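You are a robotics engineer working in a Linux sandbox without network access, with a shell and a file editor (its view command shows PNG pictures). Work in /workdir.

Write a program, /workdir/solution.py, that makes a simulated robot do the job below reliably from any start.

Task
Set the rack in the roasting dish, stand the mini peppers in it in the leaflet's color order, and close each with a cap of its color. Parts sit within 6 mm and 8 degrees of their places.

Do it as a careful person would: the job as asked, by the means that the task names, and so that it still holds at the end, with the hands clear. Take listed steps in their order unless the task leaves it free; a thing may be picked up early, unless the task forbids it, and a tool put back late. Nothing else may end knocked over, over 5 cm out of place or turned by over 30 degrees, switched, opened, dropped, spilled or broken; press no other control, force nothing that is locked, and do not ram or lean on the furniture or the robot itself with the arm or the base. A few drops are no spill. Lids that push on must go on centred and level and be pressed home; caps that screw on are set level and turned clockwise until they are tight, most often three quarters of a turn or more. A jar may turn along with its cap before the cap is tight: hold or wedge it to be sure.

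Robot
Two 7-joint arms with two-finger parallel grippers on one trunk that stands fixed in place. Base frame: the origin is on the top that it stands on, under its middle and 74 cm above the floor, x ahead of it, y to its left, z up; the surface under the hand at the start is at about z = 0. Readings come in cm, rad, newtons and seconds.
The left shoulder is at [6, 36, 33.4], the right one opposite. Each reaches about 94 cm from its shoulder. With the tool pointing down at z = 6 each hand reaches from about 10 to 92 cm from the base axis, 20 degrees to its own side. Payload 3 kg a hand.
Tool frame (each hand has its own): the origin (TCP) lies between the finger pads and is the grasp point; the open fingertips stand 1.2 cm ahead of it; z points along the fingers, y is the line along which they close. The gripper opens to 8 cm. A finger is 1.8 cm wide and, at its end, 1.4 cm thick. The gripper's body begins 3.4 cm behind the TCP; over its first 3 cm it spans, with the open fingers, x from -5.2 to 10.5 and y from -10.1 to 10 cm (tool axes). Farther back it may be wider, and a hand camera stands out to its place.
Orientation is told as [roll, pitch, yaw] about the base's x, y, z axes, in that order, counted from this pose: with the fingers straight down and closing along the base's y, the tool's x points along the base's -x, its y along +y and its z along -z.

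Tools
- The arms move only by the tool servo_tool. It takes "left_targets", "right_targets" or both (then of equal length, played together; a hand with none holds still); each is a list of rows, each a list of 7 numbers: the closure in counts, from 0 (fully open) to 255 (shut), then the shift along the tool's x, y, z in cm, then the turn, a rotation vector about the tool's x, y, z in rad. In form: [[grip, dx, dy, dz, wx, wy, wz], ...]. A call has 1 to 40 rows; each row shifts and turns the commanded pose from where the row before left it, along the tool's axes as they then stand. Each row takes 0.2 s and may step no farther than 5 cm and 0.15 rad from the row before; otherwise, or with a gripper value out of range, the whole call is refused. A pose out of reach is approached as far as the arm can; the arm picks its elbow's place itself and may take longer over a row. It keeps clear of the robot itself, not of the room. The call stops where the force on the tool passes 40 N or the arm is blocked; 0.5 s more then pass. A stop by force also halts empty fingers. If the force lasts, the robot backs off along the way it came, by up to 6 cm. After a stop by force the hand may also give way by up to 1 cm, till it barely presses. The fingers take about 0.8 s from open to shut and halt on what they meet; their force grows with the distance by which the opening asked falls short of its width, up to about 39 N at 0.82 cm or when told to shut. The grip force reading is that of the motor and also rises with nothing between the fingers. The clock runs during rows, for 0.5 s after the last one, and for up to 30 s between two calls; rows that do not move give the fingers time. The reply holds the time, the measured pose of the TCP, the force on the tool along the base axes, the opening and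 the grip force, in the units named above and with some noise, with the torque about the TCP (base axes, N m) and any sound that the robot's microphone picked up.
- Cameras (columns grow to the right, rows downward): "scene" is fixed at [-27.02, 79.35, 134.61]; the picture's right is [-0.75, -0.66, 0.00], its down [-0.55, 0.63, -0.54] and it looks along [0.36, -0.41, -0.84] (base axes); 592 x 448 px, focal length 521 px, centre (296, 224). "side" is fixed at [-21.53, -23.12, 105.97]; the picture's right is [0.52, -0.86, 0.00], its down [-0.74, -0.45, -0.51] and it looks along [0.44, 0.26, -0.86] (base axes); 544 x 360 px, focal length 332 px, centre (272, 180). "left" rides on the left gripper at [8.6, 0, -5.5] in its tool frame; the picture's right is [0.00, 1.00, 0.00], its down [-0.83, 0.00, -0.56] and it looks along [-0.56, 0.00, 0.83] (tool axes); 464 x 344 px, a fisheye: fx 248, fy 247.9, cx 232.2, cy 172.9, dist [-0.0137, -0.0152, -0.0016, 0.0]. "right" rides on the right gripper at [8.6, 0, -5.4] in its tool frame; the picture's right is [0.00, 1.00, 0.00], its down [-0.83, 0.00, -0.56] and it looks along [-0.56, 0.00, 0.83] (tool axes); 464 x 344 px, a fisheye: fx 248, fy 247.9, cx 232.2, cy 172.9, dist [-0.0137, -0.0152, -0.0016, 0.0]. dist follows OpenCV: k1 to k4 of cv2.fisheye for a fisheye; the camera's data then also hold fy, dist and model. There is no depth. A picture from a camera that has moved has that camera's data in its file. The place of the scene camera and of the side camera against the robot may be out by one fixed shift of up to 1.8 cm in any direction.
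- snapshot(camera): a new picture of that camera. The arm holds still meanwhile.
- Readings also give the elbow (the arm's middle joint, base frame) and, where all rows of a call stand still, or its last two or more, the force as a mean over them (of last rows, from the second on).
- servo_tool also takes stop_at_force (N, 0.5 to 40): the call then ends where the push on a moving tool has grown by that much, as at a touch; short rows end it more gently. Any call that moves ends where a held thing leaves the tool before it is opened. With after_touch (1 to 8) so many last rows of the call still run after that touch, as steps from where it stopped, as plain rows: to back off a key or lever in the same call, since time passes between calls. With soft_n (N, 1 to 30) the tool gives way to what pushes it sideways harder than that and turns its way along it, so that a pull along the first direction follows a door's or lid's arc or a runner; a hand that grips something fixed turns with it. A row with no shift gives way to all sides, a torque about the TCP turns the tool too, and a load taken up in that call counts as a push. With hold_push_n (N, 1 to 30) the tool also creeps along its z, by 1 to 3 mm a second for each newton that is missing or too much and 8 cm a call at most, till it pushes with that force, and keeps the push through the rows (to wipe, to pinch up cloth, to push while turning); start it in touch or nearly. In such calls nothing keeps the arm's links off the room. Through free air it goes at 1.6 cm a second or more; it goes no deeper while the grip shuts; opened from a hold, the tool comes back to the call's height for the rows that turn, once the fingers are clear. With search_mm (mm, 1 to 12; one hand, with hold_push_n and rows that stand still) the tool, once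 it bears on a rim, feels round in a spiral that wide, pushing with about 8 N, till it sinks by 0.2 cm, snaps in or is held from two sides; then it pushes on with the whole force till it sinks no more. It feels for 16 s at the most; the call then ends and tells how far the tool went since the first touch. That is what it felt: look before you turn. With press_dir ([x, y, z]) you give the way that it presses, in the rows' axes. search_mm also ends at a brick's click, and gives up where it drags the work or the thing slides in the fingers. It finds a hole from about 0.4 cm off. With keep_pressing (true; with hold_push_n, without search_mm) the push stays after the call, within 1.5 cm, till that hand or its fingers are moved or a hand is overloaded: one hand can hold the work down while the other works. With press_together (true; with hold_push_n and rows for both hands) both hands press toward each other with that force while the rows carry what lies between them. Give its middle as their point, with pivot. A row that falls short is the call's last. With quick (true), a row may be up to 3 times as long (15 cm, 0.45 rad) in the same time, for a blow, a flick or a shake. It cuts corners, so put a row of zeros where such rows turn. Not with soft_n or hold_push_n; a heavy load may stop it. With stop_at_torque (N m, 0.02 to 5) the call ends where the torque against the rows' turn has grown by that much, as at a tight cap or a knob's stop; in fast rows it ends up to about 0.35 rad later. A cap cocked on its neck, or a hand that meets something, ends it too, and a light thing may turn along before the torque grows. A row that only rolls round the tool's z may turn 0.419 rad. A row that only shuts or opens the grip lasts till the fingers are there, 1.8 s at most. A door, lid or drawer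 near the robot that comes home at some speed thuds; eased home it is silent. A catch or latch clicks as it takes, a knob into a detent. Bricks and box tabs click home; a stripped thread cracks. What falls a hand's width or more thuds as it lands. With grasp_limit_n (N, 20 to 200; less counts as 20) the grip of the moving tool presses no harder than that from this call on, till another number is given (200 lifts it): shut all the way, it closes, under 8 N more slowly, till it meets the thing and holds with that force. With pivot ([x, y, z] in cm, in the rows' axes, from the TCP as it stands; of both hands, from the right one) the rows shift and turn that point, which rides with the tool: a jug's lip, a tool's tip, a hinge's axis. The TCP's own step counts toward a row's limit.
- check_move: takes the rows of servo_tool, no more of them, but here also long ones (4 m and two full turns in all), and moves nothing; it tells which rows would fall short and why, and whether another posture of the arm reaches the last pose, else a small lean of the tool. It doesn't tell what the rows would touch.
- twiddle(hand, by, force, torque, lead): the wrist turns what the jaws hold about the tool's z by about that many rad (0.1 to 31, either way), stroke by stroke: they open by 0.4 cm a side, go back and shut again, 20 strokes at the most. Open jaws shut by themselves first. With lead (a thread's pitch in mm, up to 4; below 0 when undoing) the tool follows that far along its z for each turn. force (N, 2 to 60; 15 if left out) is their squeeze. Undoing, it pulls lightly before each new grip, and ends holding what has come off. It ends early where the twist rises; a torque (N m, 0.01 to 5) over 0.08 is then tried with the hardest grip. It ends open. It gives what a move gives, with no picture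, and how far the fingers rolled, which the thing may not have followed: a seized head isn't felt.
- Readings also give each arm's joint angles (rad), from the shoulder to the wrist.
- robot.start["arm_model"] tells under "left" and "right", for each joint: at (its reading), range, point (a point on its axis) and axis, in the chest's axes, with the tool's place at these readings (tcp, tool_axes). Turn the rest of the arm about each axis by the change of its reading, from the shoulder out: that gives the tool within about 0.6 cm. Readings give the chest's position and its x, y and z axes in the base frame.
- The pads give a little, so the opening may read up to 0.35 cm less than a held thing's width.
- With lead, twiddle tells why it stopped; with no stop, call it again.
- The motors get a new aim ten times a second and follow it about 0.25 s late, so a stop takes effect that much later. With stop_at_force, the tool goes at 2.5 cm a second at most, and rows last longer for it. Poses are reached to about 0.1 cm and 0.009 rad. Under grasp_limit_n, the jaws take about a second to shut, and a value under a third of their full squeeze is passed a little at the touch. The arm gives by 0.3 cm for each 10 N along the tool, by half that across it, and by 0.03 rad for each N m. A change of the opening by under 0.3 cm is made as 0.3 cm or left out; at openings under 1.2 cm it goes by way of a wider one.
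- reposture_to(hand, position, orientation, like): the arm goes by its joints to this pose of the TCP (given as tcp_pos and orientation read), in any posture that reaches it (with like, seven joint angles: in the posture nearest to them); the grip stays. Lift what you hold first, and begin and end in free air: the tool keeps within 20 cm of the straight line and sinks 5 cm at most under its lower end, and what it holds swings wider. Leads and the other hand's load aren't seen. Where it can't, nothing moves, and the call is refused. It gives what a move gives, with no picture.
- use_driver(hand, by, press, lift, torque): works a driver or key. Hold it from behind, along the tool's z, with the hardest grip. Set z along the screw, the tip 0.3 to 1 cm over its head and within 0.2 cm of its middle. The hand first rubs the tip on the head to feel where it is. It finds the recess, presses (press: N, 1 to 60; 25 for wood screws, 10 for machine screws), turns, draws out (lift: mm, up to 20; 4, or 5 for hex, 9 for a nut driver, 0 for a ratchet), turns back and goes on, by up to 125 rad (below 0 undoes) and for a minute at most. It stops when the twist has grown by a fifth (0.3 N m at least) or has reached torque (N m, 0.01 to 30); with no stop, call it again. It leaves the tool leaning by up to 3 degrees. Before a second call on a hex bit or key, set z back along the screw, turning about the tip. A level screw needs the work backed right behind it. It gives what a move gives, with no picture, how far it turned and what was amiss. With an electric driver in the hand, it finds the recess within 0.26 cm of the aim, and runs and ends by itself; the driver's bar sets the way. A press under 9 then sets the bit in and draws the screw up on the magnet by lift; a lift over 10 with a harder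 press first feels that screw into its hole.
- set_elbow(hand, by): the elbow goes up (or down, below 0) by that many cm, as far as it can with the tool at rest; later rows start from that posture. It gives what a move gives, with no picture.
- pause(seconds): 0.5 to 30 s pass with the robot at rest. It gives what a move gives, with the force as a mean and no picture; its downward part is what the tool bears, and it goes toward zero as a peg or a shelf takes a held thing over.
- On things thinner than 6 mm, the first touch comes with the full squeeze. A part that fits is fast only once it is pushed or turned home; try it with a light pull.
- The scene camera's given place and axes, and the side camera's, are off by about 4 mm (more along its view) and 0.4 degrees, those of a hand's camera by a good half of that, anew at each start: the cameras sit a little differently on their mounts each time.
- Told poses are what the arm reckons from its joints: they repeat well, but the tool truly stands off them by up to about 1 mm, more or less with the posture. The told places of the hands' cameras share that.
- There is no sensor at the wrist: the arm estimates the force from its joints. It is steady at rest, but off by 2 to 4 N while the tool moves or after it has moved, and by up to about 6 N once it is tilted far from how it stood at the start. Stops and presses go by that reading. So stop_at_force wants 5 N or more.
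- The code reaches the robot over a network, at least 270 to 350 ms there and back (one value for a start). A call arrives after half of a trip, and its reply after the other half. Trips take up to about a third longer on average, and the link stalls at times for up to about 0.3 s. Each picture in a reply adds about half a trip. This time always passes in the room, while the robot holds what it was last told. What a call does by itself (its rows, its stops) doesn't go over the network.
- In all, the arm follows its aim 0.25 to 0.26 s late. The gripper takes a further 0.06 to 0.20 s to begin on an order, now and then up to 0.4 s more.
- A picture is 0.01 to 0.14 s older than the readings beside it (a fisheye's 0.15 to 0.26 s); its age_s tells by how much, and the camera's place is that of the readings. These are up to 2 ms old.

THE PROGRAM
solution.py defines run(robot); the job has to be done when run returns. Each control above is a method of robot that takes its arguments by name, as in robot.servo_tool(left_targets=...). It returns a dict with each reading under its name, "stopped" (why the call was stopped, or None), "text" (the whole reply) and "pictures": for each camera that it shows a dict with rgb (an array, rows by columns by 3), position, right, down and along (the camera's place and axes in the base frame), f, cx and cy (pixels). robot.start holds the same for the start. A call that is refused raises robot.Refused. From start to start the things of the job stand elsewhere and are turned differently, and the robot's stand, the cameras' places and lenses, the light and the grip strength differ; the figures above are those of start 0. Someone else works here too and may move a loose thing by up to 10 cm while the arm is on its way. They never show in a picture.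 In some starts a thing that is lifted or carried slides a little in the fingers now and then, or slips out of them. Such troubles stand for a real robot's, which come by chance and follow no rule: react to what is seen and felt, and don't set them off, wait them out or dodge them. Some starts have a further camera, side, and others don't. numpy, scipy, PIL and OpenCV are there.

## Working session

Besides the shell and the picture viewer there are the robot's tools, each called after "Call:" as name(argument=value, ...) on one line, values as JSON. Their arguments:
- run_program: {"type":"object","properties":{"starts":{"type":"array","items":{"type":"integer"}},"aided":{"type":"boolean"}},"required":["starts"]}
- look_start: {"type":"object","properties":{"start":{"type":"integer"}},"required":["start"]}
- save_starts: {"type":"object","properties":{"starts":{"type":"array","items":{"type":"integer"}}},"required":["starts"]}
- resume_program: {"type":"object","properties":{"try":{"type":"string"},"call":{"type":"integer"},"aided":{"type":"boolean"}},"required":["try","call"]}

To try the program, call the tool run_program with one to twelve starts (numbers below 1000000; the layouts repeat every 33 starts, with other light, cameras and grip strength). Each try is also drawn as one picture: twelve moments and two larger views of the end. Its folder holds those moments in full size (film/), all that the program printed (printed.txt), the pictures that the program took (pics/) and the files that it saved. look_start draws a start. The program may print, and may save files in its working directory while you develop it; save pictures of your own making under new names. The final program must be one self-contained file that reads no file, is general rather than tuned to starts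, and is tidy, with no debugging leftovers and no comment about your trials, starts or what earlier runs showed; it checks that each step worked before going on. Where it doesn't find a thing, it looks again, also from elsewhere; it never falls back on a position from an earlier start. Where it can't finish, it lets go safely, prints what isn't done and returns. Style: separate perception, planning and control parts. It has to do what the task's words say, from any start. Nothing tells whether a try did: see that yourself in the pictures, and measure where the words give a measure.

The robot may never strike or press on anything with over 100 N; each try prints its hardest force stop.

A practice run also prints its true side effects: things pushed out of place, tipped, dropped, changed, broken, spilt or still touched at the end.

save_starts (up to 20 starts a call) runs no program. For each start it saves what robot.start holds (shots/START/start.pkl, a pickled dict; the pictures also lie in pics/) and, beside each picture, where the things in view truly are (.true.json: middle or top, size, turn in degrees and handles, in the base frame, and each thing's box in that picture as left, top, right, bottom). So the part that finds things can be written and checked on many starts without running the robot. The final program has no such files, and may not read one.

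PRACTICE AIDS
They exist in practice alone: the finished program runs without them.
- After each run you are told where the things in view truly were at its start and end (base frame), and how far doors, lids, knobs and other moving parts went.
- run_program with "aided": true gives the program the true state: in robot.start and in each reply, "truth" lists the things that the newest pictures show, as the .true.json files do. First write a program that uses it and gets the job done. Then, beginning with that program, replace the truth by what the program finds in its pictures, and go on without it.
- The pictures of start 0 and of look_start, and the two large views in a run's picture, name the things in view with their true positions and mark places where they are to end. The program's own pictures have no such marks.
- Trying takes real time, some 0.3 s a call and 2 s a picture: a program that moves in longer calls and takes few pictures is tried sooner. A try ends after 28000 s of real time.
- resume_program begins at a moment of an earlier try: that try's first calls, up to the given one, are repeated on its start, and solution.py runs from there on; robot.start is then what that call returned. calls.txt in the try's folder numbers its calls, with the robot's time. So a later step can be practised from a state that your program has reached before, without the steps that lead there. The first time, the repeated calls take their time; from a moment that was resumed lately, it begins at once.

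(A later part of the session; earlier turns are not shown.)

```bash
cd /workdir && cat src/00_head.py src/10_model.py src/45_solids.py
```

```text
"""Dish of stuffed peppers: rack into the dish, peppers into the rack, caps onto the peppers.

The file has four parts: perception (hand-camera pictures to poses), planning (postures, grasps
and collision-free paths), control (moves and grips that are checked) and the job itself.
Lengths are in cm and angles in rad, in the base frame unless a comment says otherwise.
"""
from contextlib import suppress
from dataclasses import dataclass, field, replace
from functools import lru_cache, partial
from operator import itemgetter

import cv2
import numpy as np
from scipy.linalg import block_diag
from scipy.ndimage import gaussian_filter1d, map_coordinates
from scipy.sparse.csgraph import dijkstra
from scipy.spatial.transform import Rotation

HANDS = ("left", "right")
UP = np.array([0.0, 0.0, 1.0])
TOOL_DOWN = np.diag([-1.0, 1.0, -1.0])


class StepFailed(Exception):
    """A step did not work out; the job looks again and goes on from what it sees."""


class NoWay(StepFailed):
    """An arm can't get to a posture."""


def other_hand(hand):
    return HANDS[1 - HANDS.index(hand)]


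# ----------------------------------------------------------------------------------------------
# Geometry
# ----------------------------------------------------------------------------------------------

def unit(v):
    return v / (np.linalg.norm(v, axis=-1, keepdims=True) + 1e-12)


def dot(a, b):
    return np.sum(a * b, axis=-1)


def turn(axis, angle):
    """Rotation matrices about one unit axis, for any array of angles."""
    x, y, z = axis
    cross = np.array([[0.0, -z, y], [z, 0.0, -x], [-y, x, 0.0]])
    angle = np.asarray(angle, float)[..., None, None]
    return np.eye(3) + np.sin(angle) * cross + (1 - np.cos(angle)) * (cross @ cross)


def pose(position=(0, 0, 0), rotation=np.eye(3)):
    """Homogeneous transforms from positions and rotation matrices (broadcast together)."""
    position, rotation = np.asarray(position, float), np.asarray(rotation, float)
    out = np.zeros(np.broadcast_shapes(position.shape[:-1], rotation.shape[:-2]) + (4, 4))
    out[..., :3, :3], out[..., :3, 3], out[..., 3, 3] = rotation, position, 1.0
    return out


def flat_pose(x, y, yaw, z=0.0):
    return pose(np.stack(np.broadcast_arrays(x, y, z), -1), turn(UP, yaw))


def axis_pose(position, axis):
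    """A pose with its z along the axis and, unless that is upright, its y level."""
    axis = unit(np.asarray(axis, float))
    heading = turn(UP, np.arctan2(axis[1], axis[0]))
    return pose(position, heading @ turn((0, 1, 0), np.arccos(np.clip(axis[2], -1, 1))))


def nudged(T, change):
    """The pose shifted by change[:3] and turned about its own origin by change[3:]."""
    change = np.asarray(change, float)
    return pose(T[:3, 3] + change[..., :3], Rotation.from_rotvec(change[..., 3:]).as_matrix() @ T[:3, :3])


def raised(T, height):
    out = np.array(T)
    out[..., 2, 3] += height
    return out


def apply(T, points):
    return np.asarray(points, float) @ np.swapaxes(T[..., :3, :3], -1, -2) + T[..., None, :3, 3]


def to_local(T, points):
    return (np.asarray(points, float) - T[:3, 3]) @ T[:3, :3]


def within(T, half, points):
    return np.all(np.abs(to_local(T, points)[..., :2]) < half, -1)


def yaw_of(T):
    return np.arctan2(T[1, 0], T[0, 0])


def tilt_of(T):
    return np.arccos(np.clip(T[2, 2], -1, 1))


def angle_about(axis, start, end):
    """The turn about the axis that takes one direction closest to another."""
    return np.arctan2(dot(np.cross(start, end), axis), dot(start, end) - dot(start, axis) * dot(end, axis))


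def grid(*axes):
    return np.stack(np.meshgrid(*axes, indexing="ij"), -1).reshape(-1, len(axes)).astype(float)


def circle(count):
    angles = np.arange(count) * 2 * np.pi / count
    return np.stack([np.cos(angles), np.sin(angles), np.zeros(count)], -1)


# ----------------------------------------------------------------------------------------------
# The things of the job
# ----------------------------------------------------------------------------------------------

COLOURS = ("red", "orange", "yellow", "green")

DISH_HALF, DISH_RIM, DISH_FLOOR, DISH_WALL = (17.25, 9.5), 3.4, 0.4, 0.3
RACK_HALF, RACK_TOP = (16.65, 8.9), 2.4
KNOB_RADIUS, KNOB_TOP = 0.87, 5.0
HOLES, HOLE_RADIUS = grid((4.3, -4.3), (12.0, 4.0, -4.0, -12.0))[:, ::-1], 2.55
BOARD_HALVES, BOARD_TOP = ((16.4, 8.95), (15.85, 8.0)), 1.0
SHEET_WIDTH, SHEET_HEIGHT, SHEET_LEAN, SHEET_FOOT = 42.0, 29.7, np.radians(25), 20.0
PLAN_SCALE = (0.304, 0.318)     # of the leaflet's drawing of the rack from above


@dataclass(frozen=True, eq=False)
class Shape:
    """A kind of part. Its origin is the middle of its bottom, and its z points to its top."""
    name: str
    middle: float           # height of its middle
    profile: tuple = ()     # (height, radius) of the coloured skin, which has four lobes
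    rests: tuple = (0.0,)   # tilts at which it lies still


RACK = Shape("rack", RACK_TOP)
PEPPER = Shape("pepper", 2.9, ((0.0, 1.25), (0.35, 1.74), (1.1, 2.07), (2.4, 2.36), (4.2, 2.55), (5.6, 2.5)),
               rests=(0.0, np.radians(85), np.pi))
CAP = Shape("cap", 1.2, ((0.7, 2.39), (1.2, 2.37), (1.67, 2.11), (2.03, 1.42)),
            rests=(0.0, np.radians(27), np.radians(130)))
PLUG, CALYX, STEM = ((0.0, 1.35), (0.7, 1.65)), ((1.9, 1.0),), ((2.2, 0.5), (3.9, 0.8))
PEPPER_HEIGHT, LOBES = 5.6, 0.028
MOUTH = ((PEPPER_HEIGHT, 1.94),)


@dataclass(eq=False)
class Part:
    shape: Shape
    colour: str
    pose: np.ndarray
    views: list = field(default_factory=list)   # the latest pictures that show it at this pose
    score: float = 0.0                          # how well it matched them, up to 1
    proven: bool = False                        # seen well from two places, or held
    tint: float = 0.0                           # the evidence that it is orange rather than red

    @property
    def centre(self):
        return self.pose[:3, 3] + self.shape.middle * self.pose[:3, 2]

    @property
    def oddness(self):
        """From 0 at a tilt at which the part lies still to 1 at one at which it needs a prop."""
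        return np.clip(np.abs(np.array(self.shape.rests) - tilt_of(self.pose)).min() / 0.3 - 0.5, 0, 1)

    @property
    def credit(self):
        return self.score - 0.15 * self.oddness

    def become(self, other):
        vars(self).update(vars(other))

    def add_tint(self, tint):
        self.tint += tint
        if self.colour in ("red", "orange"):
            self.colour = "orange" if self.tint > 0 else "red"

    def __str__(self):
        return f"{self.colour} {self.shape.name}"


@dataclass
class World:
    """What is known of the table. Dish, rack and boards have their x along their long side."""
    corner: np.ndarray = field(default_factory=lambda: np.array([66.0, -51.0]))
    leaflet: np.ndarray = None
    order: list = None                              # the colour of each hole
    dish: np.ndarray = None
    rack: np.ndarray = None                         # None while it is carried
    boards: list = field(default_factory=list)      # (half sizes, pose)
    parts: list = field(default_factory=list)       # the peppers and caps that are not being carried
    doubts: set = field(default_factory=set)        # "dish" or "rack", if it may have been moved

    def without(self, part):
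        return replace(self, rack=None if part.shape is RACK else self.rack,
                       parts=[other for other in self.parts if other is not part])

    def rack_part(self):
        return Part(RACK, "steel", self.rack)

    def rack_seated(self):
        if self.rack is None:
            return False
        miss = to_local(self.dish, self.rack[:3, 3]) - DISH_FLOOR * UP
        return np.all(np.abs(miss) < (0.9, 0.9, 0.3)) and tilt_of(self.rack) < 0.02

    def in_dish(self, part):
        return within(self.dish, DISH_HALF, part.centre)

    def in_a_hole(self, part):
        """Whether the part is a pepper that stands on the dish's floor in one of the rack's holes."""
        return (part.shape is PEPPER and self.rack_seated() and tilt_of(part.pose) < 0.25
                and part.pose[2, 3] < DISH_FLOOR + 1.0
                and np.linalg.norm(to_local(self.rack, part.centre)[:2] - HOLES, axis=1).min() < 1.2)

    def is_capped(self, part):
        return part.shape is PEPPER and any(
            cap.shape is CAP and np.linalg.norm(to_local(part.pose, cap.centre) - (PEPPER_HEIGHT + 0.5) * UP) < 2.0
            for cap in self.parts)

    def seat(self, shape, hole):
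        """Where the pepper of a hole belongs, or its cap."""
        if shape is PEPPER:
            return flat_pose(*apply(self.rack, [(*HOLES[hole], 0)])[0, :2], yaw_of(self.rack), DISH_FLOOR)
        pepper = self.seated(PEPPER, hole)
        mouth = apply(pepper.pose, [(0, 0, PEPPER_HEIGHT)])[0]
        return flat_pose(*mouth[:2], yaw_of(self.rack), DISH_FLOOR + PEPPER_HEIGHT - PLUG[1][0])

    def aim(self, shape, hole):
        """A seat, shifted within its play so that the offsets of rack, pepper and cap don't add up."""
        seat = self.seat(shape, hole)
        shifts = apply(self.dish, np.c_[HOLES, np.zeros(len(HOLES))]) - seat[:3, 3] * (1, 1, 0)
        shift = 0.5 * min(shifts, key=np.linalg.norm)
        return pose(shift * min(1.0, 0.15 / (np.linalg.norm(shift) + 1e-9))) @ seat

    def seated(self, shape, hole):
        """The part that sits as it should at a hole, or None."""
        if not self.rack_seated() or (shape is CAP and not self.seated(PEPPER, hole)):
            return None
        seat = self.seat(shape, hole)
        play = 0.9 if shape is PEPPER else 0.6
        for part in self.parts:
            miss = part.centre - apply(seat, [(0, 0, shape.middle)])[0]
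            if (part.shape is shape and part.colour == self.order[hole] and np.linalg.norm(miss[:2]) < play
                    and abs(miss[2]) < 0.5 and tilt_of(part.pose) < np.radians(8)):
                return part
        return None

    def open_holes(self, shape):
        return [hole for hole in range(len(HOLES)) if not self.seated(shape, hole)]

    def loose(self, shape):
        """The parts of a shape that have yet to be placed: of each colour the likeliest two in all."""
        placed = [self.seated(shape, hole) for hole in range(len(HOLES))]
        loose = []
        for colour in COLOURS:
            alike = [part for part in self.parts if part.shape is shape and part.colour == colour]
            alike.sort(key=lambda part: (part not in placed, not part.proven, -part.score))
            loose += [part for part in alike[:self.order.count(colour)] if part not in placed]
        return loose

    def missing(self, shape):
        return len(self.open_holes(shape)) - sum(part.proven for part in self.loose(shape))

    def next_shape(self):
        if not self.rack_seated():
            return RACK
        return PEPPER if self.open_holes(PEPPER) else CAP

    def undone(self):
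        if self.order is None:
            return ["the rack", "all peppers", "all caps"]
        return ["the rack"] * (not self.rack_seated()) + [
            f"{self.order[hole]} {shape.name} {hole + 1}" for shape in (PEPPER, CAP) for hole in self.open_holes(shape)]

class Solid:
    """A box, or with a radius a box or cylinder that is rounded about its z."""

    def __init__(self, frame, centre, half, radius=0.0):
        self.frame, self.half, self.radius = frame @ pose(centre), np.array(half, float), radius
        self.extent = np.abs(self.frame[:3, :3]) @ (self.half + (radius, radius, 0))

    def distance(self, points):
        over = np.abs(to_local(self.frame, points)) - self.half
        x, y, z = over[..., 0], over[..., 1], over[..., 2]
        side = np.hypot(np.maximum(x, 0), np.maximum(y, 0)) + np.minimum(np.maximum(x, y), 0) - self.radius
        return np.hypot(np.maximum(side, 0), np.maximum(z, 0)) + np.minimum(np.maximum(side, z), 0)


def clearance(solids, spheres, limit=6.0):
    """The least distance, up to the limit, between the solids and each set of balls."""
    centres, radii = spheres[..., :3], spheres[..., 3]
    least = np.full(radii.shape, limit)
    if radii.size == 0:
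        return least.min(-1)
    sets = tuple(range(radii.ndim - 1))
    low, high = (centres - radii[..., None]).min(sets), (centres + radii[..., None]).max(sets)
    for solid in solids:
        middle, reach = solid.frame[:3, 3], solid.extent + limit
        near = np.all((low < middle + reach) & (high > middle - reach), -1)
        if near.any():
            least[..., near] = np.minimum(least[..., near], solid.distance(centres[..., near, :]) - radii[..., near])
    return least.min(-1)


def placed(T, spheres):
    centres = apply(T, spheres[:, :3])
    return np.concatenate([centres, np.broadcast_to(spheres[:, 3:], centres.shape[:-1] + (1,))], -1)


def part_solids(part):
    if part.shape is RACK:
        return [Solid(part.pose, (0, 0, RACK_TOP / 2), (*RACK_HALF, RACK_TOP / 2)),
                Solid(part.pose, (0, 0, KNOB_TOP / 2), (0, 0, KNOB_TOP / 2), KNOB_RADIUS)]
    if part.shape is PEPPER:
        return [Solid(part.pose, (0, 0, 3.4), (0, 0, 2.2), 2.6), Solid(part.pose, (0, 0, 0.6), (0, 0, 0.6), 2.1)]
    return [Solid(part.pose, (0, 0, 0.8), (0, 0, 0.8), 2.45), Solid(part.pose, (0, 0, 1.8), (0, 0, 0.25), 1.9),
            Solid(part.pose, (0, 0, 2.9), (0, 0, 1.0), 0.7)]


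def part_balls(shape):
    """A part as balls in its own frame."""
    if shape is RACK:
        return balls(grid(np.linspace(-15.6, 15.6, 13), np.linspace(-7.9, 7.9, 7), (1.2,)), 1.3)
    if shape is PEPPER:
        return np.vstack([balls([(0, 0, 1.9)], 1.9), balls(1.3 * circle(8) + (0, 0, 4.4), 1.3)])
    return np.vstack([balls(1.75 * circle(10) + (0, 0, 1.3), 0.6), balls([(0, 0, 3.2)], 0.7)])


def dish_solids(dish):
    (long, wide), high, wall = DISH_HALF, DISH_RIM / 2, DISH_WALL / 2
    solids = [Solid(dish, (0, 0, DISH_FLOOR / 2), (long, wide, DISH_FLOOR / 2))]
    for side in (1, -1):
        solids += [Solid(dish, (0, side * (wide - wall), high), (long, wall, high)),
                   Solid(dish, (side * (long - wall), 0, high), (wall, wide, high)),
                   Solid(dish, (side * (long + 1.5), 0, high), (1.5, 4.3, high))]
    return solids


def leaflet_solids(leaflet):
    """The sheet, the back and the foot of the leaflet's stand; its frame has x pointing into it."""
    half = SHEET_WIDTH / 2 + 0.3
    sheet = leaflet @ pose(rotation=turn((0, 1, 0), SHEET_LEAN))
    return [Solid(sheet, (1.0, 0, SHEET_HEIGHT / 2), (1.3, half, SHEET_HEIGHT / 2 + 0.3)),
            Solid(leaflet, (SHEET_FOOT - 4.5, 0, 13.0), (4.5, half, 13.0)),
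            Solid(leaflet, (SHEET_FOOT / 2 + 2, 0, 4.0), (SHEET_FOOT / 2 - 2, half, 4.0))]


def pole_solids():
    """The camera pole between the arms, and its clamp."""
    return [Solid(axis_pose((0.8, 0, 0), (-0.185, 0, 1)), (0, 0, 55), (0, 0, 55), 3.5),
            Solid(pose(), (-1, 0, 5.5), (3, 0, 5.5), 5.0)]


def room_solids(world):
    """The table, the walls, the window sill and the pole. The wall ahead stands just behind the table's edge."""
    wall_x, wall_y = world.corner + (0.7, 0.0)
    return [Solid(pose(), (0, 0, -50), (300, 300, 50)),
            Solid(pose(), (wall_x + 50, 0, 0), (50, 300, 300)),
            Solid(pose(), (0, wall_y - 50, 0), (300, 50, 300)),
            Solid(pose(), (wall_x, 0, 27.5), (6.5, 300, 3.5))] + pole_solids()


def base_solids(arm):
    """An arm's column and, second, the wider zone round its foot that the robot keeps out of."""
    foot = pose((*arm.shoulder[:2], 0))
    return [Solid(foot, (0, 0, 15), (0, 0, 15), 6.5), Solid(foot, (0, 0, 7.7), (0, 0, 7.7), 10.7),
            Solid(foot, (-5, 0, 1.5), (6, 5, 1.5), 4.8)]


def arm_solids(arm, q):
    links, tool = arm.link_balls(q)
    return ([Solid(pose(), ball[:3], (0, 0, 0.85 * ball[3]), ball[3]) for ball in links]
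            + [Solid(tool, (3.0, 0, -7.5), (8.3, 10.4, 8.8))])


def screen_solids(arms, hand, postures):
    """The parts of the robot that may stand in the sight of a hand's camera."""
    other = other_hand(hand)
    return arm_solids(arms[other], postures[other]) + [base_solids(arm)[0] for arm in arms.values()] + pole_solids()


def world_solids(world):
    """Everything on and round the table. Until the leaflet is found, wide bounds stand in for it."""
    solids = room_solids(world)
    if world.leaflet is None:
        solids.append(Solid(pose((41, 20, 0), turn((0, 1, 0), SHEET_LEAN)), (10, 0, 15), (10, 40, 15)))
        solids.append(Solid(pose(), (0, 0, 4), (300, 300, 4)))
    else:
        solids += leaflet_solids(world.leaflet)
    if world.dish is not None:
        solids += dish_solids(world.dish)
    if world.rack is not None:
        solids += part_solids(world.rack_part())
    solids += [Solid(board, (0, 0, BOARD_TOP / 2), (*half, BOARD_TOP / 2)) for half, board in world.boards]
    for part in world.parts:
        solids += part_solids(part)
    return solids
```

```bash
cd /workdir && cat src/50_plan.py src/60_transfer.py
```

```text
# ----------------------------------------------------------------------------------------------
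# Planning: postures and paths
# ----------------------------------------------------------------------------------------------

LINK_MARGIN, SELF_MARGIN, PATH_MARGIN = 1.5, 1.0, 2.0
JOINT_WEIGHTS = np.array([1.0, 1.0, 1.0, 1.0, 0.7, 0.7, 0.5])
CAMERA_MOUNT = pose((8.6, 0, -5.5), np.array([(0, 1, 0), (-0.827, 0, -0.562), (-0.562, 0, 0.827)]).T)


def travel(q_from, q_to):
    return np.linalg.norm((q_from - q_to) * JOINT_WEIGHTS, axis=-1)


class Space:
    """The free space of one arm, with the other arm standing still."""

    def __init__(self, arms, hand, postures, solids):
        other = other_hand(hand)
        self.hand, self.arm, self.q = hand, arms[hand], postures[hand]
        self.column = base_solids(self.arm)
        self.solids = solids + base_solids(arms[other]) + arm_solids(arms[other], postures[other])

    def hand_room(self, tools, spheres):
        return clearance(self.solids + self.column, placed(tools, spheres))

    def arm_room(self, q):
        """How far the links keep from the room and from the arm itself, beyond their margins."""
        links, tool = self.arm.link_balls(q)
        outline = np.vstack([balls(grid((0,), (-7.6, 0, 7.6), (-6.5,)), 3.4), balls([(9.2, 0, -6.4)], 2.1),
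                             balls([(0, 7.6, -13.7)], 2.4)])
        far_end = np.concatenate([links[..., 10:, :], placed(tool, outline)], -2)
        apart = far_end[..., :, None, :] - links[..., None, :4, :] * (1, 1, 1, -1)
        own = np.min(np.linalg.norm(apart[..., :3], axis=-1) - apart[..., 3], (-1, -2))
        own = np.minimum(own, clearance(self.column, links[..., 8:, :]))
        return np.minimum(clearance(self.solids, links) - LINK_MARGIN, own - SELF_MARGIN)

    def strain(self, q, room):
        """The cost of a posture: near an obstacle, near a joint limit or with the wrist twisted."""
        return (0.25 * np.maximum(3.0 - room, 0) ** 2 + 6.0 * np.maximum(0.4 - self.arm.slack(q), 0)
                + 0.15 * (q[..., 2] ** 2 + q[..., 4] ** 2))

    def stances(self, tools, rolls=36):
        """The free postures for the tool poses: (index of the pose, posture, cost).

        For a pose nearby they include the posture that a straight move from here ends in.
        """
        index, q = self.arm.postures(tools, rolls)
        here = self.arm.forward(self.q)[0]
        near = np.flatnonzero((np.linalg.norm(tools[:, :3, 3] - here[:3, 3], axis=1) < 14.0)
                              & (np.sum(tools[:, :3, :3] * here[:3, :3], (1, 2)) > 1 + 2 * np.cos(0.5)))
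        if len(near):
            glided = self.arm.follow(np.tile(self.q, (len(near), 1)), tools[near])[:, -1]
            good = self.arm.slack(glided) > 0.1
            index, q = np.r_[index, near[good]], np.r_[q, glided[good]]
        room = self.arm_room(q)
        free = room > 0
        return index[free], q[free], self.strain(q[free], room[free])

    def passable(self, q_from, q_to, spheres, margin, keep_level):
        q = np.linspace(q_from, q_to, 3 + int(np.abs(q_to - q_from).max() / 0.035))
        tools = self.arm.forward(q)[0]
        points = tools[:, :3, 3]
        if points[:, 2].min() < points[[0, -1], 2].min() - 4.0:
            return False
        if np.linalg.norm(points - np.linspace(points[0], points[-1], len(q)), axis=1).max() > 17.0:
            return False
        if keep_level and dot(tools[:, 2, :3], tools[0, 2, :3]).min() < np.cos(keep_level):
            return False
        room = self.arm_room(q)
        if room.min() < min(0.0, room[0] - 0.1, room[-1] - 0.1):
            return False
        room = self.hand_room(tools, spheres)
        return room.min() >= min(margin, room[0] - 0.1, room[-1] - 0.1)

    def route(self, goal, spheres, rng, barred=(), keep_level=None):
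        """Postures to go through, joint by joint, from the present one to the goal; or None."""
        ends = np.array([self.q, goal])
        tools = self.arm.forward(ends)[0]
        lifted = [self.arm.follow(ends, raised(tools, height))[:, -1] for height in (6, 14, 24)]
        for spread in (0.15, 0.35, 0.7):
            anchors = np.concatenate([ends] + lifted)
            share = rng.random((160, 1))
            extra = (share * anchors[0::2][rng.integers(4, size=160)]
                     + (1 - share) * anchors[1::2][rng.integers(4, size=160)] + rng.normal(0, spread, (160, 7)))
            extra = np.concatenate(lifted + [extra])
            free = (self.arm.slack(extra) > 0.1) & (self.arm_room(extra) > 0.5)
            free &= self.hand_room(self.arm.forward(extra)[0], spheres) > PATH_MARGIN + 0.5
            nodes = np.concatenate([ends, extra[free][:70]])
            path = self.search(nodes, spheres, barred, keep_level)
            if path is not None:
                return path
        return None

    def search(self, nodes, spheres, barred, keep_level):
        """The shortest way from node 0 to node 1; edges are checked only once they are on it."""
        lengths = travel(nodes[:, None], nodes[None]) + 0.4
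        for q_from, q_to in barred:
            lengths[np.outer(travel(nodes, q_from) < 0.1, travel(nodes, q_to) < 0.1)] = np.inf
        checked = set()
        for _ in range(150):
            before = dijkstra(np.where(np.isfinite(lengths), lengths, 0), indices=0, return_predecessors=True)[1]
            if before[1] < 0:
                return None
            path = [1]
            while path[0] != 0:
                path.insert(0, before[path[0]])
            for edge in zip(path, path[1:]):
                if edge not in checked and not self.passable(*nodes[list(edge)], spheres, PATH_MARGIN, keep_level):
                    lengths[edge] = lengths[edge[::-1]] = np.inf
                    break
                checked.add(edge)
            else:
                return nodes[path[1:]]
        return None

    def rest(self, corner):
        """A posture with the hand drawn up and out of the other arm's way."""
        x, y, z = self.arm.shoulder
        spots = [(x + ahead, max(y + np.sign(y) * 25, corner[1] + 17), z + 10) for ahead in (30, 36)]
        _, q, strain = self.stances(pose(spots, TOOL_DOWN))
        return q[np.argmin(strain + 0.3 * np.abs(q[:, 6]))] if len(q) else self.q

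    def lookouts(self, target, distance, spheres, slant=0.0, heading=None, away_from=None, count=4):
        """Postures, best first, whose camera sees the target from about that distance.

        slant is the angle of the line of sight from the vertical; heading, if given, is the way
        that the camera faces; away_from is a point that the camera should keep well off.
        """
        headings = np.arange(16) * np.pi / 8 if heading is None else heading + np.array([0, -0.2, 0.2])
        options = grid(headings, slant + np.array([0, -0.25, 0.25]), (1.0, 1.25, 1.6))
        facing = turn(UP, options[:, 0])
        sight = facing @ turn((0, 1, 0), -options[:, 1]) @ -UP
        pitch = np.radians(34 - 8) - options[:, 1]
        tools = pose(rotation=facing @ turn((0, 1, 0), pitch) @ TOOL_DOWN)
        eyes = np.asarray(target) - sight * distance * options[:, 2:]
        tools[:, :3, 3] = eyes - tools[:, :3, :3] @ CAMERA_MOUNT[:3, 3]
        cost = 4.0 * np.abs(options[:, 1] - slant) + 4.0 * (options[:, 2] - 1)
        if heading is not None:
            cost += 3.0 * np.abs(options[:, 0] - heading)
        if away_from is not None:
            cost += 12.0 * np.maximum(dot(-sight, unit(np.asarray(away_from) - target)) - 0.75, 0)
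        free = np.flatnonzero(self.hand_room(tools, spheres) > PATH_MARGIN + 1.0)
        index, q, strain = self.stances(tools[free], rolls=24)
        total = cost[free[index]] + strain + travel(q, self.q)
        return distinct(q[np.argsort(total)], count)


def distinct(postures, count):
    """The first few postures that differ clearly from each other."""
    chosen = []
    while len(postures) and len(chosen) < count:
        chosen.append(postures[0])
        postures = postures[travel(postures, postures[0]) > 0.5]
    return chosen


# ----------------------------------------------------------------------------------------------
# Planning: grips, and where to take a part next
# ----------------------------------------------------------------------------------------------

HOVER = 9.0
LEVELS = (0.0, 1.0, 2.5, 4.5, 6.5, HOVER)
SPINS = pose(rotation=turn(UP, np.radians(np.arange(0, 360, 15))))
SKEWS = pose(rotation=Rotation.from_rotvec([(0.2, 0, 0), (-0.2, 0, 0), (0, 0, 0.25), (0, 0, -0.25)]).as_matrix())
RELEASE_PLAY, EASY_COST = 1.2, 9.0


@dataclass
class Grips:
    """Ways to hold a part across one width: tool poses in the part's frame, and their costs."""
    tools: np.ndarray
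    width: float
    costs: np.ndarray


def side_grips(heights, width, contact, lean=0.0):
    """Grips across the part's axis at every pitch. The pads touch it contact ahead of the TCP;
    lean moves that spot toward the lower corner of pitched pads."""
    pitch, height = grid(np.radians(np.arange(-180, 180, 10)), heights).T
    turned = turn((0, 1, 0), pitch) @ TOOL_DOWN
    spot = np.stack(np.broadcast_arrays(-lean * np.sin(pitch) * (np.cos(pitch) > 0), 0.0, contact), -1)
    tools = pose(np.outer(height, UP) - (turned @ spot[..., None])[..., 0], turned)
    return Grips(tools, width, 0.5 * np.abs(height - heights[0]))


def knob_grips():
    grips = side_grips((4.0,), 2 * KNOB_RADIUS, 0.4)
    return Grips((SPINS[:, None] @ grips.tools).reshape(-1, 4, 4), grips.width, np.tile(grips.costs, len(SPINS)))


def end_grips():
    """Grips of a pepper from its bottom to its mouth, deep and shallow, at twice as many spins."""
    turned = [((0, 0, 1), (side, 0, 0), (0, side, 0)) for side in (1, -1)]
    tools = [pose(rotation=turn(UP, spin)) @ pose((-short, 0, PEPPER_HEIGHT / 2), turned)
             for short, spin in grid((0.2, 0.8), np.radians((0, 7.5)))]
    return Grips(np.concatenate(tools), PEPPER_HEIGHT, np.repeat((1.0, 2.0), 4))


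GRIPS = {RACK: [knob_grips()], PEPPER: [side_grips((3.9, 4.5, 3.2), 4.9, 0.4), end_grips()],
         CAP: [side_grips((1.05,), 4.6, 0.7, lean=0.9)]}


@dataclass
class Stop:
    """One end of a transfer: the tool's pose, the posture above it and the fingers' opening."""
    hand: str
    tool: np.ndarray
    hover: np.ndarray
    gap: float
    part_pose: np.ndarray
    cost: float
    skew: np.ndarray = field(default_factory=pose)      # of the fingers; the part turns by it as they close


@dataclass
class Transfer:
    part: Part
    pick: Stop
    place: Stop
    width: float
    cost: float


@dataclass
class Move:
    """A transfer and its end: a hole, one of some poses aside, or for the rack the dish."""
    transfer: Transfer
    hole: int = None
    aside: np.ndarray = None

    def goals(self, world, part):
        """The poses at which the part may be left as the world now stands; None if there is none."""
        if self.aside is not None:
            return self.aside
        if part.shape is RACK:
            return spun(RACK, raised(world.dish, DISH_FLOOR))
        if part.shape is not world.next_shape() or part.colour != world.order[self.hole]:
            return None
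        return spun(part.shape, world.aim(part.shape, self.hole))


def spun(shape, T):
    """The poses that are as good as this one for a part of that shape."""
    if shape is RACK:
        return T @ SPINS[::len(SPINS) // 2]
    return (T if tilt_of(T) < 0.01 else axis_pose(T[:3, 3], T[:3, 2])) @ SPINS


def approaches(space, tools, gap, shunned):
    """For each tool pose: the cost of coming down onto it, and the posture to start from."""
    costs, hovers = np.full(len(tools), np.inf), np.zeros((len(tools), 7))
    spheres = hand_balls(gap)
    keep = np.flatnonzero((tools[:, 2, 2] < -0.3) & (np.abs(tools[:, 2, 1]) < 0.35))
    room = np.full(len(keep), np.inf)
    for level in LEVELS:
        here = space.hand_room(raised(tools[keep], level), spheres)
        room = np.minimum(room, here + (0.5 if level == 0 else 0))
        keep, room = keep[here > 0.1], room[here > 0.1]
    index, q, strain = space.stances(tools[keep], rolls=24)
    total = (strain + 0.5 * travel(q, space.q) + 4.0 * np.maximum(1.0 - room[index], 0) ** 2
             + 3.0 * (1 + tools[keep[index], 2, 2]) + 4.0 * np.abs(tools[keep[index], 2, 1])
             + 0.03 * np.maximum(-np.sign(space.arm.shoulder[1]) * tools[keep[index], 1, 3], 0))
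    order = np.lexsort((total, index))
    best = order[np.arange(len(order)) - np.searchsorted(index[order], index[order]) < 3]
    index, q, total = keep[index[best]], q[best], total[best]
    if len(index) == 0:
        return costs, hovers
    above = raised(tools[index], HOVER)
    way_up = space.arm.follow(q, above)
    room = space.arm_room(way_up[:, 1::2]).min(1)
    reached = np.linalg.norm(space.arm.forward(way_up[:, -1])[0][:, :3, 3] - above[:, :3, 3], axis=1) < 0.2
    total += 2.0 * np.maximum(travel(way_up[:, -1], q) - 0.6, 0) + 0.25 * np.maximum(2.0 - room, 0) ** 2
    total += 1.0 * (travel(way_up[:, -1], space.q) > 0.3)
    for posture in shunned:
        tool = space.arm.forward(posture)[0]
        alike = (np.abs(dot(above[:, :3, 1], tool[:3, 1])) > 0.9) & (dot(above[:, :3, 2], tool[:3, 2]) > 0.9)
        total += 2.5 * (alike & (np.linalg.norm(above[:, :3, 3] - tool[:3, 3], axis=1) < 2.5))
        total += 2.5 * (travel(way_up[:, -1], posture) < 0.4)
    good = np.flatnonzero(reached & (room > 0) & (space.arm.slack(way_up).min(1) > 0.1))
    for k in good[np.argsort(-total[good])]:
        costs[index[k]], hovers[index[k]] = total[k], way_up[k, -1]
    return costs, hovers


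class Planner:
    """Plans transfers in a given world. The arm that isn't used is taken to be at rest."""

    def __init__(self, arms, postures, rests, shunned):
        self.arms, self.postures, self.rests, self.shunned = arms, postures, rests, shunned
        self.known_picks = {}

    def space(self, world, hand):
        return Space(self.arms, hand, {**self.rests, hand: self.postures[hand]}, world_solids(world))

    def stops(self, world, hand, poses, grips, gap):
        """For each grip: the best stop with the part at one of the poses, or None."""
        tools, gap = poses[:, None] @ grips, min(gap, FULL_GAP)
        costs, hovers = approaches(self.space(world, hand), tools.reshape(-1, 4, 4), gap, self.shunned[hand])
        costs, hovers = costs.reshape(tools.shape[:2]), hovers.reshape(*tools.shape[:2], 7)
        return [Stop(hand, tools[i, j], hovers[i, j], gap, poses[i], costs[i, j]) if costs[i, j] < np.inf else None
                for j, i in enumerate(costs.argmin(0))]

    def picks(self, world, hand, part, grips):
        """For each grip: the best stop that takes the part, if need be with the fingers askew."""
        def stops(play, extra_cost, skew):
            poses = part.pose[None] if part.shape is RACK else spun(part.shape, part.pose)
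            return [stop and replace(stop, cost=stop.cost + extra_cost, skew=skew)
                    for stop in self.stops(world, hand, poses, grips.tools @ skew, grips.width + play)]

        key = (hand, part, id(grips))
        if key not in self.known_picks:
            options = [stops(2.4, 0.0, pose()), stops(1.4, 1.0, pose())]
            if part.shape is not RACK and not any(map(any, options)):
                options = [stops(1.9, 4.0, skew) for skew in SKEWS]
            self.known_picks[key] = [cheapest(alike) for alike in zip(*options)]
        return self.known_picks[key]

    def places(self, world, hand, part, grips, width, goals):
        """For each grip: the best stop that leaves the part at one of the goals."""
        world = world.without(part)
        others = [solid for other in world.parts for solid in part_solids(other)]
        lowered = np.stack([placed(raised(goals, level), part_balls(part.shape)) for level in LEVELS])
        free = clearance(others, lowered).min(0) > -0.3
        if not free.any():
            return [None] * len(grips)
        return self.stops(world, hand, goals[free], grips, width + RELEASE_PLAY)

    def transfer(self, world, part, goals, hands=HANDS):
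        """The cheapest way to carry the part to one of the goals in one go: (pick, place, width)."""
        best, least = None, np.inf
        for hand in hands:
            reach = np.linalg.norm(np.vstack([part.centre, goals[0, :3, 3]]) - self.arms[hand].shoulder, axis=1)
            for grips in GRIPS[part.shape] if reach.max() < 94 else ():
                picks = self.picks(world, hand, part, grips)
                usable = [j for j, pick in enumerate(picks) if pick]
                places = self.places(world, hand, part, grips.tools[usable], grips.width, goals) if usable else ()
                for j, place in zip(usable, places):
                    cost = picks[j].cost + grips.costs[j] + place.cost if place else np.inf
                    if cost < least:
                        best, least = Transfer(part, picks[j], place, grips.width, cost), cost
        return best

    def way(self, world, part, goals, stages, limit):
        """The first transfer on a way to the goals with so many stops between, and its goals."""
        if stages == 0:
            transfer = self.transfer(world, part, goals)
            return (transfer, goals) if transfer and transfer.cost < limit else None
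        for between in set_down_poses(world, part, self.arms, goals[0, :3, 3], upright=stages == 1):
            transfer = self.transfer(world, part, between)
            if transfer and transfer.cost < limit:
                moved = replace(part, pose=come_to_rest(part, transfer.place.part_pose))
                later = replace(world, parts=world.without(part).parts + [moved])
                if self.way(later, moved, goals, stages - 1, limit):
                    return transfer, between
        return None

    def next_move(self, world):
        """The handiest move that brings the job on; failing that, one that gets a part out of the way."""
        shape = world.next_shape()
        if shape is RACK:
            in_the_way = [part for part in world.parts
                          if world.in_dish(part) or within(world.rack, RACK_HALF, part.centre)]
            transfer = self.transfer(world, world.rack_part(), spun(RACK, raised(world.dish, DISH_FLOOR)))
            return self.move_aside(world, in_the_way) or (transfer and Move(transfer))
        holes = sorted(world.open_holes(shape), key=lambda hole: min(
            np.linalg.norm(world.seat(PEPPER, hole)[:2, 3] - arm.shoulder[:2]) for arm in self.arms.values()))
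        pairs = [(part, hole) for hole in holes for part in world.loose(shape) if part.colour == world.order[hole]]
        for stages, limit in ((0, EASY_COST), (1, EASY_COST), (0, 2 * EASY_COST), (1, 2 * EASY_COST),
                              (2, 2 * EASY_COST), (0, np.inf), (1, np.inf), (2, np.inf)):
            for part, hole in pairs:
                way = self.way(world, part, spun(shape, world.seat(shape, hole)), stages, limit)
                if way:
                    return Move(way[0], aside=way[1]) if stages else Move(way[0], hole=hole)
        return self.move_aside(world, sorted(world.loose(shape), key=world.in_dish, reverse=True))

    def move_aside(self, world, parts):
        for part in parts:
            for upright in (True, False):
                for goals in set_down_poses(world, part, self.arms, part.centre, upright):
                    transfer = self.transfer(world, part, goals)
                    if transfer:
                        return Move(transfer, aside=goals)
        return None


def cheapest(stops):
    return min(filter(None, stops), key=lambda stop: stop.cost, default=None)


def come_to_rest(part, T):
    """Where a part that is let go at a pose ends: a slightly tilted one rights itself."""
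    if tilt_of(T) > 1.2:
        return T
    return pose((*T[:2, 3], body_points(replace(part, pose=T))[:, 2].min()))


def free_spots(world, part, arms, toward, count=5):
    """Level, roomy spots (x, y, height) on or beside the boards, handy for a part bound for a point."""
    spots = grid(np.arange(16, 62, 2), np.arange(-56, 84, 2), [0])
    near, level = np.zeros(len(spots), bool), np.ones(len(spots), bool)
    for half, board in world.boards:
        inside = within(board, np.array(half) - 3.0, spots)
        near |= within(board, np.array(half) + (4.0, 14.0), spots)
        level &= inside | ~within(board, np.array(half) + 4.5, spots)
        spots[inside, 2] = BOARD_TOP
    spots = spots[near & level]
    obstacles = world_solids(replace(world.without(part), boards=[]))[1:]
    room = clearance(obstacles, balls(spots + 2.5 * UP, 2.6)[:, None], limit=10.0)
    radius = np.array([np.linalg.norm(spots[:, :2] - arm.shoulder[:2], axis=1) for arm in arms.values()])
    cost = (0.03 * (np.linalg.norm(spots - part.centre, axis=1) + np.linalg.norm(spots - toward, axis=1))
            - 0.4 * room + 0.15 * np.maximum(34 - radius.min(0), 0))
    spots, chosen = spots[room > 2.5][np.argsort(cost[room > 2.5])], []
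    while len(spots) and len(chosen) < count:
        chosen.append(spots[0])
        spots = spots[np.linalg.norm(spots - spots[0], axis=1) > 9.0]
    return chosen


def resting_at(part, spot, tilt, headings):
    """Poses of a part that just touches a spot with its axis so far tilted toward the headings."""
    T = pose(rotation=turn((0, 1, 0), tilt))
    lowest, centre = body_points(replace(part, pose=T))[:, 2].min(), replace(part, pose=T).centre
    T[:3, 3] = -centre[0], 0, -lowest
    return pose(spot) @ headings @ T


def set_down_poses(world, part, arms, toward, upright):
    """Sets of poses, best first, at which a part could be put down to take it anew."""
    spots = free_spots(world, part, arms, toward)
    if upright:
        for tilt in (0.0, 0.25) if part.shape is PEPPER else (0.0, 0.45, 0.9):
            for spot in spots:
                yield np.concatenate([resting_at(part, spot, way * tilt, SPINS) for way in {1, -1 if tilt else 1}])
    elif part.shape is PEPPER:
        for spot in spots[:3]:
            for heading in SPINS[::4]:
                yield spun(PEPPER, resting_at(part, spot, PEPPER.rests[1], heading))
```

```bash
cd /workdir && cat src/40_arm.py; cat dev/tr.sh dev/hits.sh dev/rp.py dev/ov.py
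```

```text
# ----------------------------------------------------------------------------------------------
# Planning: the arms and the room as solids
# ----------------------------------------------------------------------------------------------

def balls(points, radius):
    points = np.atleast_2d(np.asarray(points, float))
    return np.c_[points, np.full(len(points), radius)]


def hand_balls(gap):
    """The gripper as balls (x, y, z, radius) in the tool frame, at a given opening."""
    finger = np.vstack([balls(grid((-0.6, 0.0, 0.6), (0.35, 1.15), (0.9, 0.0)), 0.4),
                        balls(grid((-0.5, 0.5), (1.45,), (-1.0,)), 0.55),
                        balls(grid((-0.5, 0.5), (1.95,), (-1.9, -2.9)), 0.7)]) + (0, gap / 2, 0, 0)
    return np.vstack([
        finger, finger * (1, -1, 1, 1),
        balls(grid((-0.9, 0.9), np.linspace(-9.2, 9.2, 13), (-4.6,)), 1.2),
        balls(grid((0.0,), np.linspace(-7.8, 7.8, 7), (-6.6, -9.0)), 2.9),
        balls(grid((-4.6, -3.4), (-1.1, 0.0, 1.1), (-4.7, -6.3, -7.8)), 0.75),
        balls(grid((9.2,), (-1.0, 0.0, 1.0), (-5.3,)), 0.75),
        balls(grid((9.3,), (-0.6, 0.6), (-6.5,)), 1.9),
        balls([(6.6, 0, -8.0), (4.6, 0, -9.0)], 1.1),
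        balls([(0, 5.0, -14.0), (0, 7.6, -13.7), (0, -8.5, -12.0)], 2.4),
        balls([(0, 0, -14.0)], 5.0)])


class Arm:
    """Kinematics of one arm, for arrays of postures."""

    def __init__(self, start, hand):
        model = start["arm_model"][hand]
        chest = pose(start["chest position"], np.array(start["chest axes"], float).T)
        self.limits = np.array(model["range"], float)
        self.points = apply(chest, model["point"])
        self.axes = unit(np.array(model["axis"], float) @ chest[:3, :3].T)
        self.tool = chest @ pose(model["tcp"], np.array(model["tool_axes"], float).T)
        self.tool, self.points, self.axes = self.forward(-np.array(model["at"], float))
        self.shoulder = self.points[0]

    def forward(self, q):
        """The tool's pose, and each joint's point and axis."""
        q = np.asarray(q, float)
        T, points, axes = pose(np.zeros(q.shape[:-1] + (3,))), [], []
        for joint, (point, axis) in enumerate(zip(self.points, self.axes)):
            points.append(T[..., :3, :3] @ point + T[..., :3, 3])
            axes.append(T[..., :3, :3] @ axis)
            R = turn(axis, q[..., joint])
            T = T @ pose(point - R @ point, R)
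        return T @ self.tool, np.stack(points, -2), np.stack(axes, -2)

    def link_balls(self, q):
        """The arm's links from the shoulder to the wrist as balls, and the tool's pose."""
        tool, points, axes = self.forward(q)
        shoulder, top, elbow, wrist, flange = (points[..., j, :] for j in (0, 2, 3, 4, 6))
        mirror = np.sign(self.axes[4, 2])
        across, bend, fore, side = (mirror * axes[..., j, :] for j in (1, 3, 4, 5))
        along = tool[..., :3, 2]
        spots = [(shoulder + 6.5 * across, 6.4), (shoulder - 6.5 * across, 6.4),
                 (0.58 * shoulder + 0.42 * top, 6.2), (0.28 * shoulder + 0.72 * top, 6.2),
                 (elbow + 5.2 * bend, 6.0), (elbow - 5.2 * bend, 6.0),
                 (wrist - 29 * fore, 6.2), (wrist - 22 * fore + 1.5 * side, 6.0),
                 (wrist - 15 * fore + 6.0 * side, 4.6), (wrist - 8 * fore + 8.0 * side, 4.2),
                 (wrist + 7.0 * side, 6.0), (wrist, 5.4),
                 (flange - 9.0 * along, 5.4), (flange - 14.5 * along, 5.6)]
        centres = np.stack([centre for centre, _ in spots], -2)
        radii = np.broadcast_to([radius for _, radius in spots], centres.shape[:-1])
        return np.concatenate([centres, radii[..., None]], -1), tool

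    def akin(self, q, other, play=1.5):
        """Whether two postures put the elbow, the wrist and the tool in about the same places."""
        links, tools = self.link_balls(np.array([q, other]))
        return (np.linalg.norm(links[0, 4:] - links[1, 4:], axis=1).max() < 6.0
                and np.linalg.norm(difference(*tools) * (1, 1, 1, 10, 10, 10)) < play)

    def slack(self, q):
        """How far each posture is from its nearest joint limit; the elbow's counts threefold."""
        room = np.minimum(q - self.limits[:, 0], self.limits[:, 1] - q)
        return np.min(room * (1, 1, 1, 3, 1, 1, 1), -1)

    def postures(self, tools, rolls=36):
        """All postures for each tool pose, the last joint swept: (index of the pose, posture)."""
        S, E, W = self.points[0], self.points[3], self.points[4]
        a = self.axes
        index = np.repeat(np.arange(len(tools)), rolls)
        q7 = np.tile(np.linspace(*(self.limits[6] + (0.15, -0.15)), rolls), len(tools))
        R7 = turn(a[6], -q7)
        link6 = tools[index] @ np.linalg.inv(self.tool) @ pose(self.points[6] - R7 @ self.points[6], R7)
        reach = S - (link6[:, :3, :3] @ W + link6[:, :3, 3])
        upper, lower = np.linalg.norm(S - E), np.linalg.norm(W - E)
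        inner = (upper ** 2 + lower ** 2 - dot(reach, reach)) / (2 * upper * lower)
        q4 = (angle_about(a[3], W - E, S - E) - np.arccos(np.clip(inner, -1, 1))) % (2 * np.pi)
        R4 = turn(a[3], q4)
        back = unit((S - E) @ R4 - (W - E))
        side, toward = link6[:, :3, :3] @ a[5], unit(reach)
        level = toward - dot(toward, side)[:, None] * side
        cosine = dot(back, a[4]) / np.linalg.norm(level, axis=-1)
        solvable = (np.abs(inner) < 1) & (np.abs(cosine) < 1)
        sine = np.sqrt(1 - np.clip(cosine, -1, 1) ** 2)

        def frame(u, v):
            normal = unit(np.cross(u, v))
            return np.stack([np.broadcast_to(u, normal.shape), normal, np.cross(u, normal)], -1)

        found = []
        for wrist_flip in (1, -1):
            fore = cosine[:, None] * unit(level) + wrist_flip * sine[:, None] * np.cross(side, unit(level))
            link4 = frame(fore, toward) @ np.swapaxes(frame(a[4], back), 1, 2)
            wrist = np.swapaxes(link4, 1, 2) @ link6[:, :3, :3]
            q5 = angle_about(a[4], a[5], wrist @ a[5])
            q6 = angle_about(a[5], a[4], turn(a[4], -q5) @ wrist @ a[4])
            link3 = link4 @ np.swapaxes(R4, 1, 2)
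            upper_axis = link3 @ a[2]
            for shoulder_flip in (1, -1):
                q2 = shoulder_flip * np.arccos(np.clip(dot(upper_axis, a[2]), -1, 1))
                q1 = angle_about(a[0], turn(a[1], q2) @ a[2], upper_axis)
                q3 = angle_about(a[2], a[1], turn(a[1], -q2) @ turn(a[0], -q1) @ link3 @ a[1])
                q = np.stack([q1, q2, q3, q4, q5, q6, q7], -1)
                keep = solvable & (self.slack(q) > 0.1)
                found.append((index[keep], q[keep]))
        return tuple(np.concatenate(column) for column in zip(*found))

    def follow(self, q, goals, steps=5):
        """The postures on straight tool paths to the goals, with the least joint motion."""
        q, track = np.array(q, float), []
        for step in range(steps + 1):
            tool, points, axes = self.forward(q)
            shift = goals[:, :3, 3] - tool[:, :3, 3]
            spin = Rotation.from_matrix(goals[:, :3, :3] @ np.swapaxes(tool[:, :3, :3], 1, 2)).as_rotvec()
            J = np.concatenate([np.cross(axes, tool[:, None, :3, 3] - points) / 30, axes], -1)
            error = np.c_[shift / 30, spin] / max(steps - step, 1)
            gram = np.swapaxes(J, 1, 2) @ J + 1e-4 * np.eye(6)
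            q = q + (J @ np.linalg.solve(gram, error[..., None]))[..., 0]
            track.append(q)
        return np.stack(track, 1)


#!/bin/bash
# tr.sh RUN from to [width]
awk -F'[# ]' -v a=$2 -v b=$3 '/^#/{on=($2>=a && $2<=b)} on' /workdir/runs/$1/trace.txt | sed -E 's/ dish\[[^]]*\]//; s/ rack\[[^]]*\]//; s/ t[0-9]+ c[0-9]+ +/ /; s/, /,/g; s/take_in -> //' | cut -c1-${4:-190}
#!/bin/bash
# contacts, sounds and unusual stops of runs
for r in "$@"; do r=${r#runs/}; awk -v r=$r '/ (repos|servo) /{last=$0} /TEXT/ && !/^#[0-9]+ t[0-9]+ c[0-9]+ TEXT \[.hardest[^,]*,[^,]*\]$/{print r, last, $0} /STOP/ && !/as much as was asked/{print r, $0}' /workdir/runs/$r/trace.txt | sed -E "s/ t[0-9]+ c[0-9]+ +/ /g; s/, /,/g; s/gap [0-9.]+ F \[[^]]*\]//; s/,'hardest.*//; s/; the commanded.*//; s/\(the readings.*//; s/ +/ /g" | cut -c1-170 | head -${N:-6}; done
"""helpers to replay planning on a logged world"""
import sys,time;sys.path.insert(0,'/workdir/dev')
from ov import *
np.set_printoptions(precision=2,suppress=True,linewidth=200)
def setup(run,i=None):
    D=getlog(run);i=len(D['log'])-1 if i is None else i
    W=mkworld(worldat(D,i));st=D['log'][i][2]['state']
    for p in W.parts: p.proven=p.score>0.8
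    arms={h:S.Arm(D['start'],h) for h in S.HANDS};q={h:np.array(st[h+'_joint angles']) for h in S.HANDS}
    q0={h:np.array(D['start'][h+'_joint angles']) for h in S.HANDS}
    rests={h:S.Space(arms,h,q0,S.world_solids(W)).rest(W.corner) for h in S.HANDS}
    return W,S.Planner(arms,q,rests,{h:[] for h in S.HANDS})
def near(W,x,y): return min(W.parts,key=lambda p:np.linalg.norm(p.centre[:2]-(x,y)))
def picks(W,P,p):
    print(p,p.centre,p.pose[:3,2])
    for h in S.HANDS:
        for g in S.GRIPS[p.shape]:
            ps=[x for x in P.picks(W,h,p,g) if x];b=S.cheapest(ps)
            print('  ',h,g.width,len(ps),b and (round(b.cost,1),b.tool[:3,2],b.tool[:3,1],b.gap))
"""ov.py RUN cols scale idx... : pictures with the believed world drawn in"""
import sys,pickle,numpy as np,cv2
sys.path.insert(0,'/workdir/dev')
import data; from data import S,dots,bright; from mont import mont
SH={'pepper':S.PEPPER,'cap':S.CAP,'rack':S.RACK}
_c={}
def getlog(run):
    if run not in _c: _c[run]=pickle.load(open(f'/workdir/runs/{run}/log.pkl','rb'))
    return _c[run]
def mkworld(d):
    W=S.World(corner=d['corner'],leaflet=d['leaflet'],order=d['order'],dish=d['dish'],rack=d['rack'],boards=list(d['boards']))
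    W.parts=[S.Part(SH[s],c,T,[],sc) for s,c,T,sc,n in d['parts']]
    return W
def worldat(D,i):
    ks=[k for k in D['worlds'] if k<=i]; return D['worlds'][max(ks) if ks else min(D['worlds'])]
def mkview(D,i):
    t,h,r=D['log'][i];st=r['state'];d=worldat(D,i)
    v=S.View(r['pictures'][h],h,data.tool_of(st,h),st[h+'_finger_gap'],d['mounts'][h]);v.bgr=data.bgr(r['pictures'][h]);v.tag=t;v.state=st
    return v
COL={'red':(255,0,255),'orange':(0,200,255),'yellow':(255,255,255),'green':(255,255,0)}
def draw(W,v,load=None,sc=2):
    im=cv2.resize(bright(v.bgr),None,fx=sc,fy=sc,interpolation=cv2.INTER_CUBIC)
    if W.dish is not None: dots(im,v.project(S.DISH_EDGES.at(W.dish)[0]),(255,0,0),sc)
    if W.rack is not None: dots(im,v.project(S.RACK_EDGES.at(W.rack)[0]),(0,255,0),sc)
    for p in W.parts+([load] if load else []):
        if p.shape is S.RACK: dots(im,v.project(S.RACK_EDGES.at(p.pose)[0]),(0,255,0),sc);continue
        if S.dot(S.unit(p.centre-v.eye),v.frame[:3,2])<0.3: continue
        for pts,l in S.pieces(W,p,v.eye): dots(im,v.project(S.contour(v,pts,24)[0]),COL[p.colour],sc,0.8)
        u=v.project(p.centre)*sc;cv2.putText(im,'%s%.2f'%(p.shape.name[0],p.score),(int(u[0])-18,int(u[1])),0,0.42,(255,255,255),1,cv2.LINE_AA)
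    return im
def show(run,idx,cols,scale,out='/workdir/view/a.png'):
    D=getlog(run);ims=[]
    for i in idx:
        d=worldat(D,i);W=mkworld(d);l=d['load']
        ims.append(draw(W,mkview(D,i),l and S.Part(SH[l[0]],l[1],l[2],[],l[3])))
    mont(ims,cols,out,scale/2,[f'{i} {D["log"][i][0]} {D["log"][i][1]}' for i in idx])
if __name__=='__main__': show(sys.argv[1],[int(a) for a in sys.argv[4:]],int(sys.argv[2]),float(sys.argv[3]))
```

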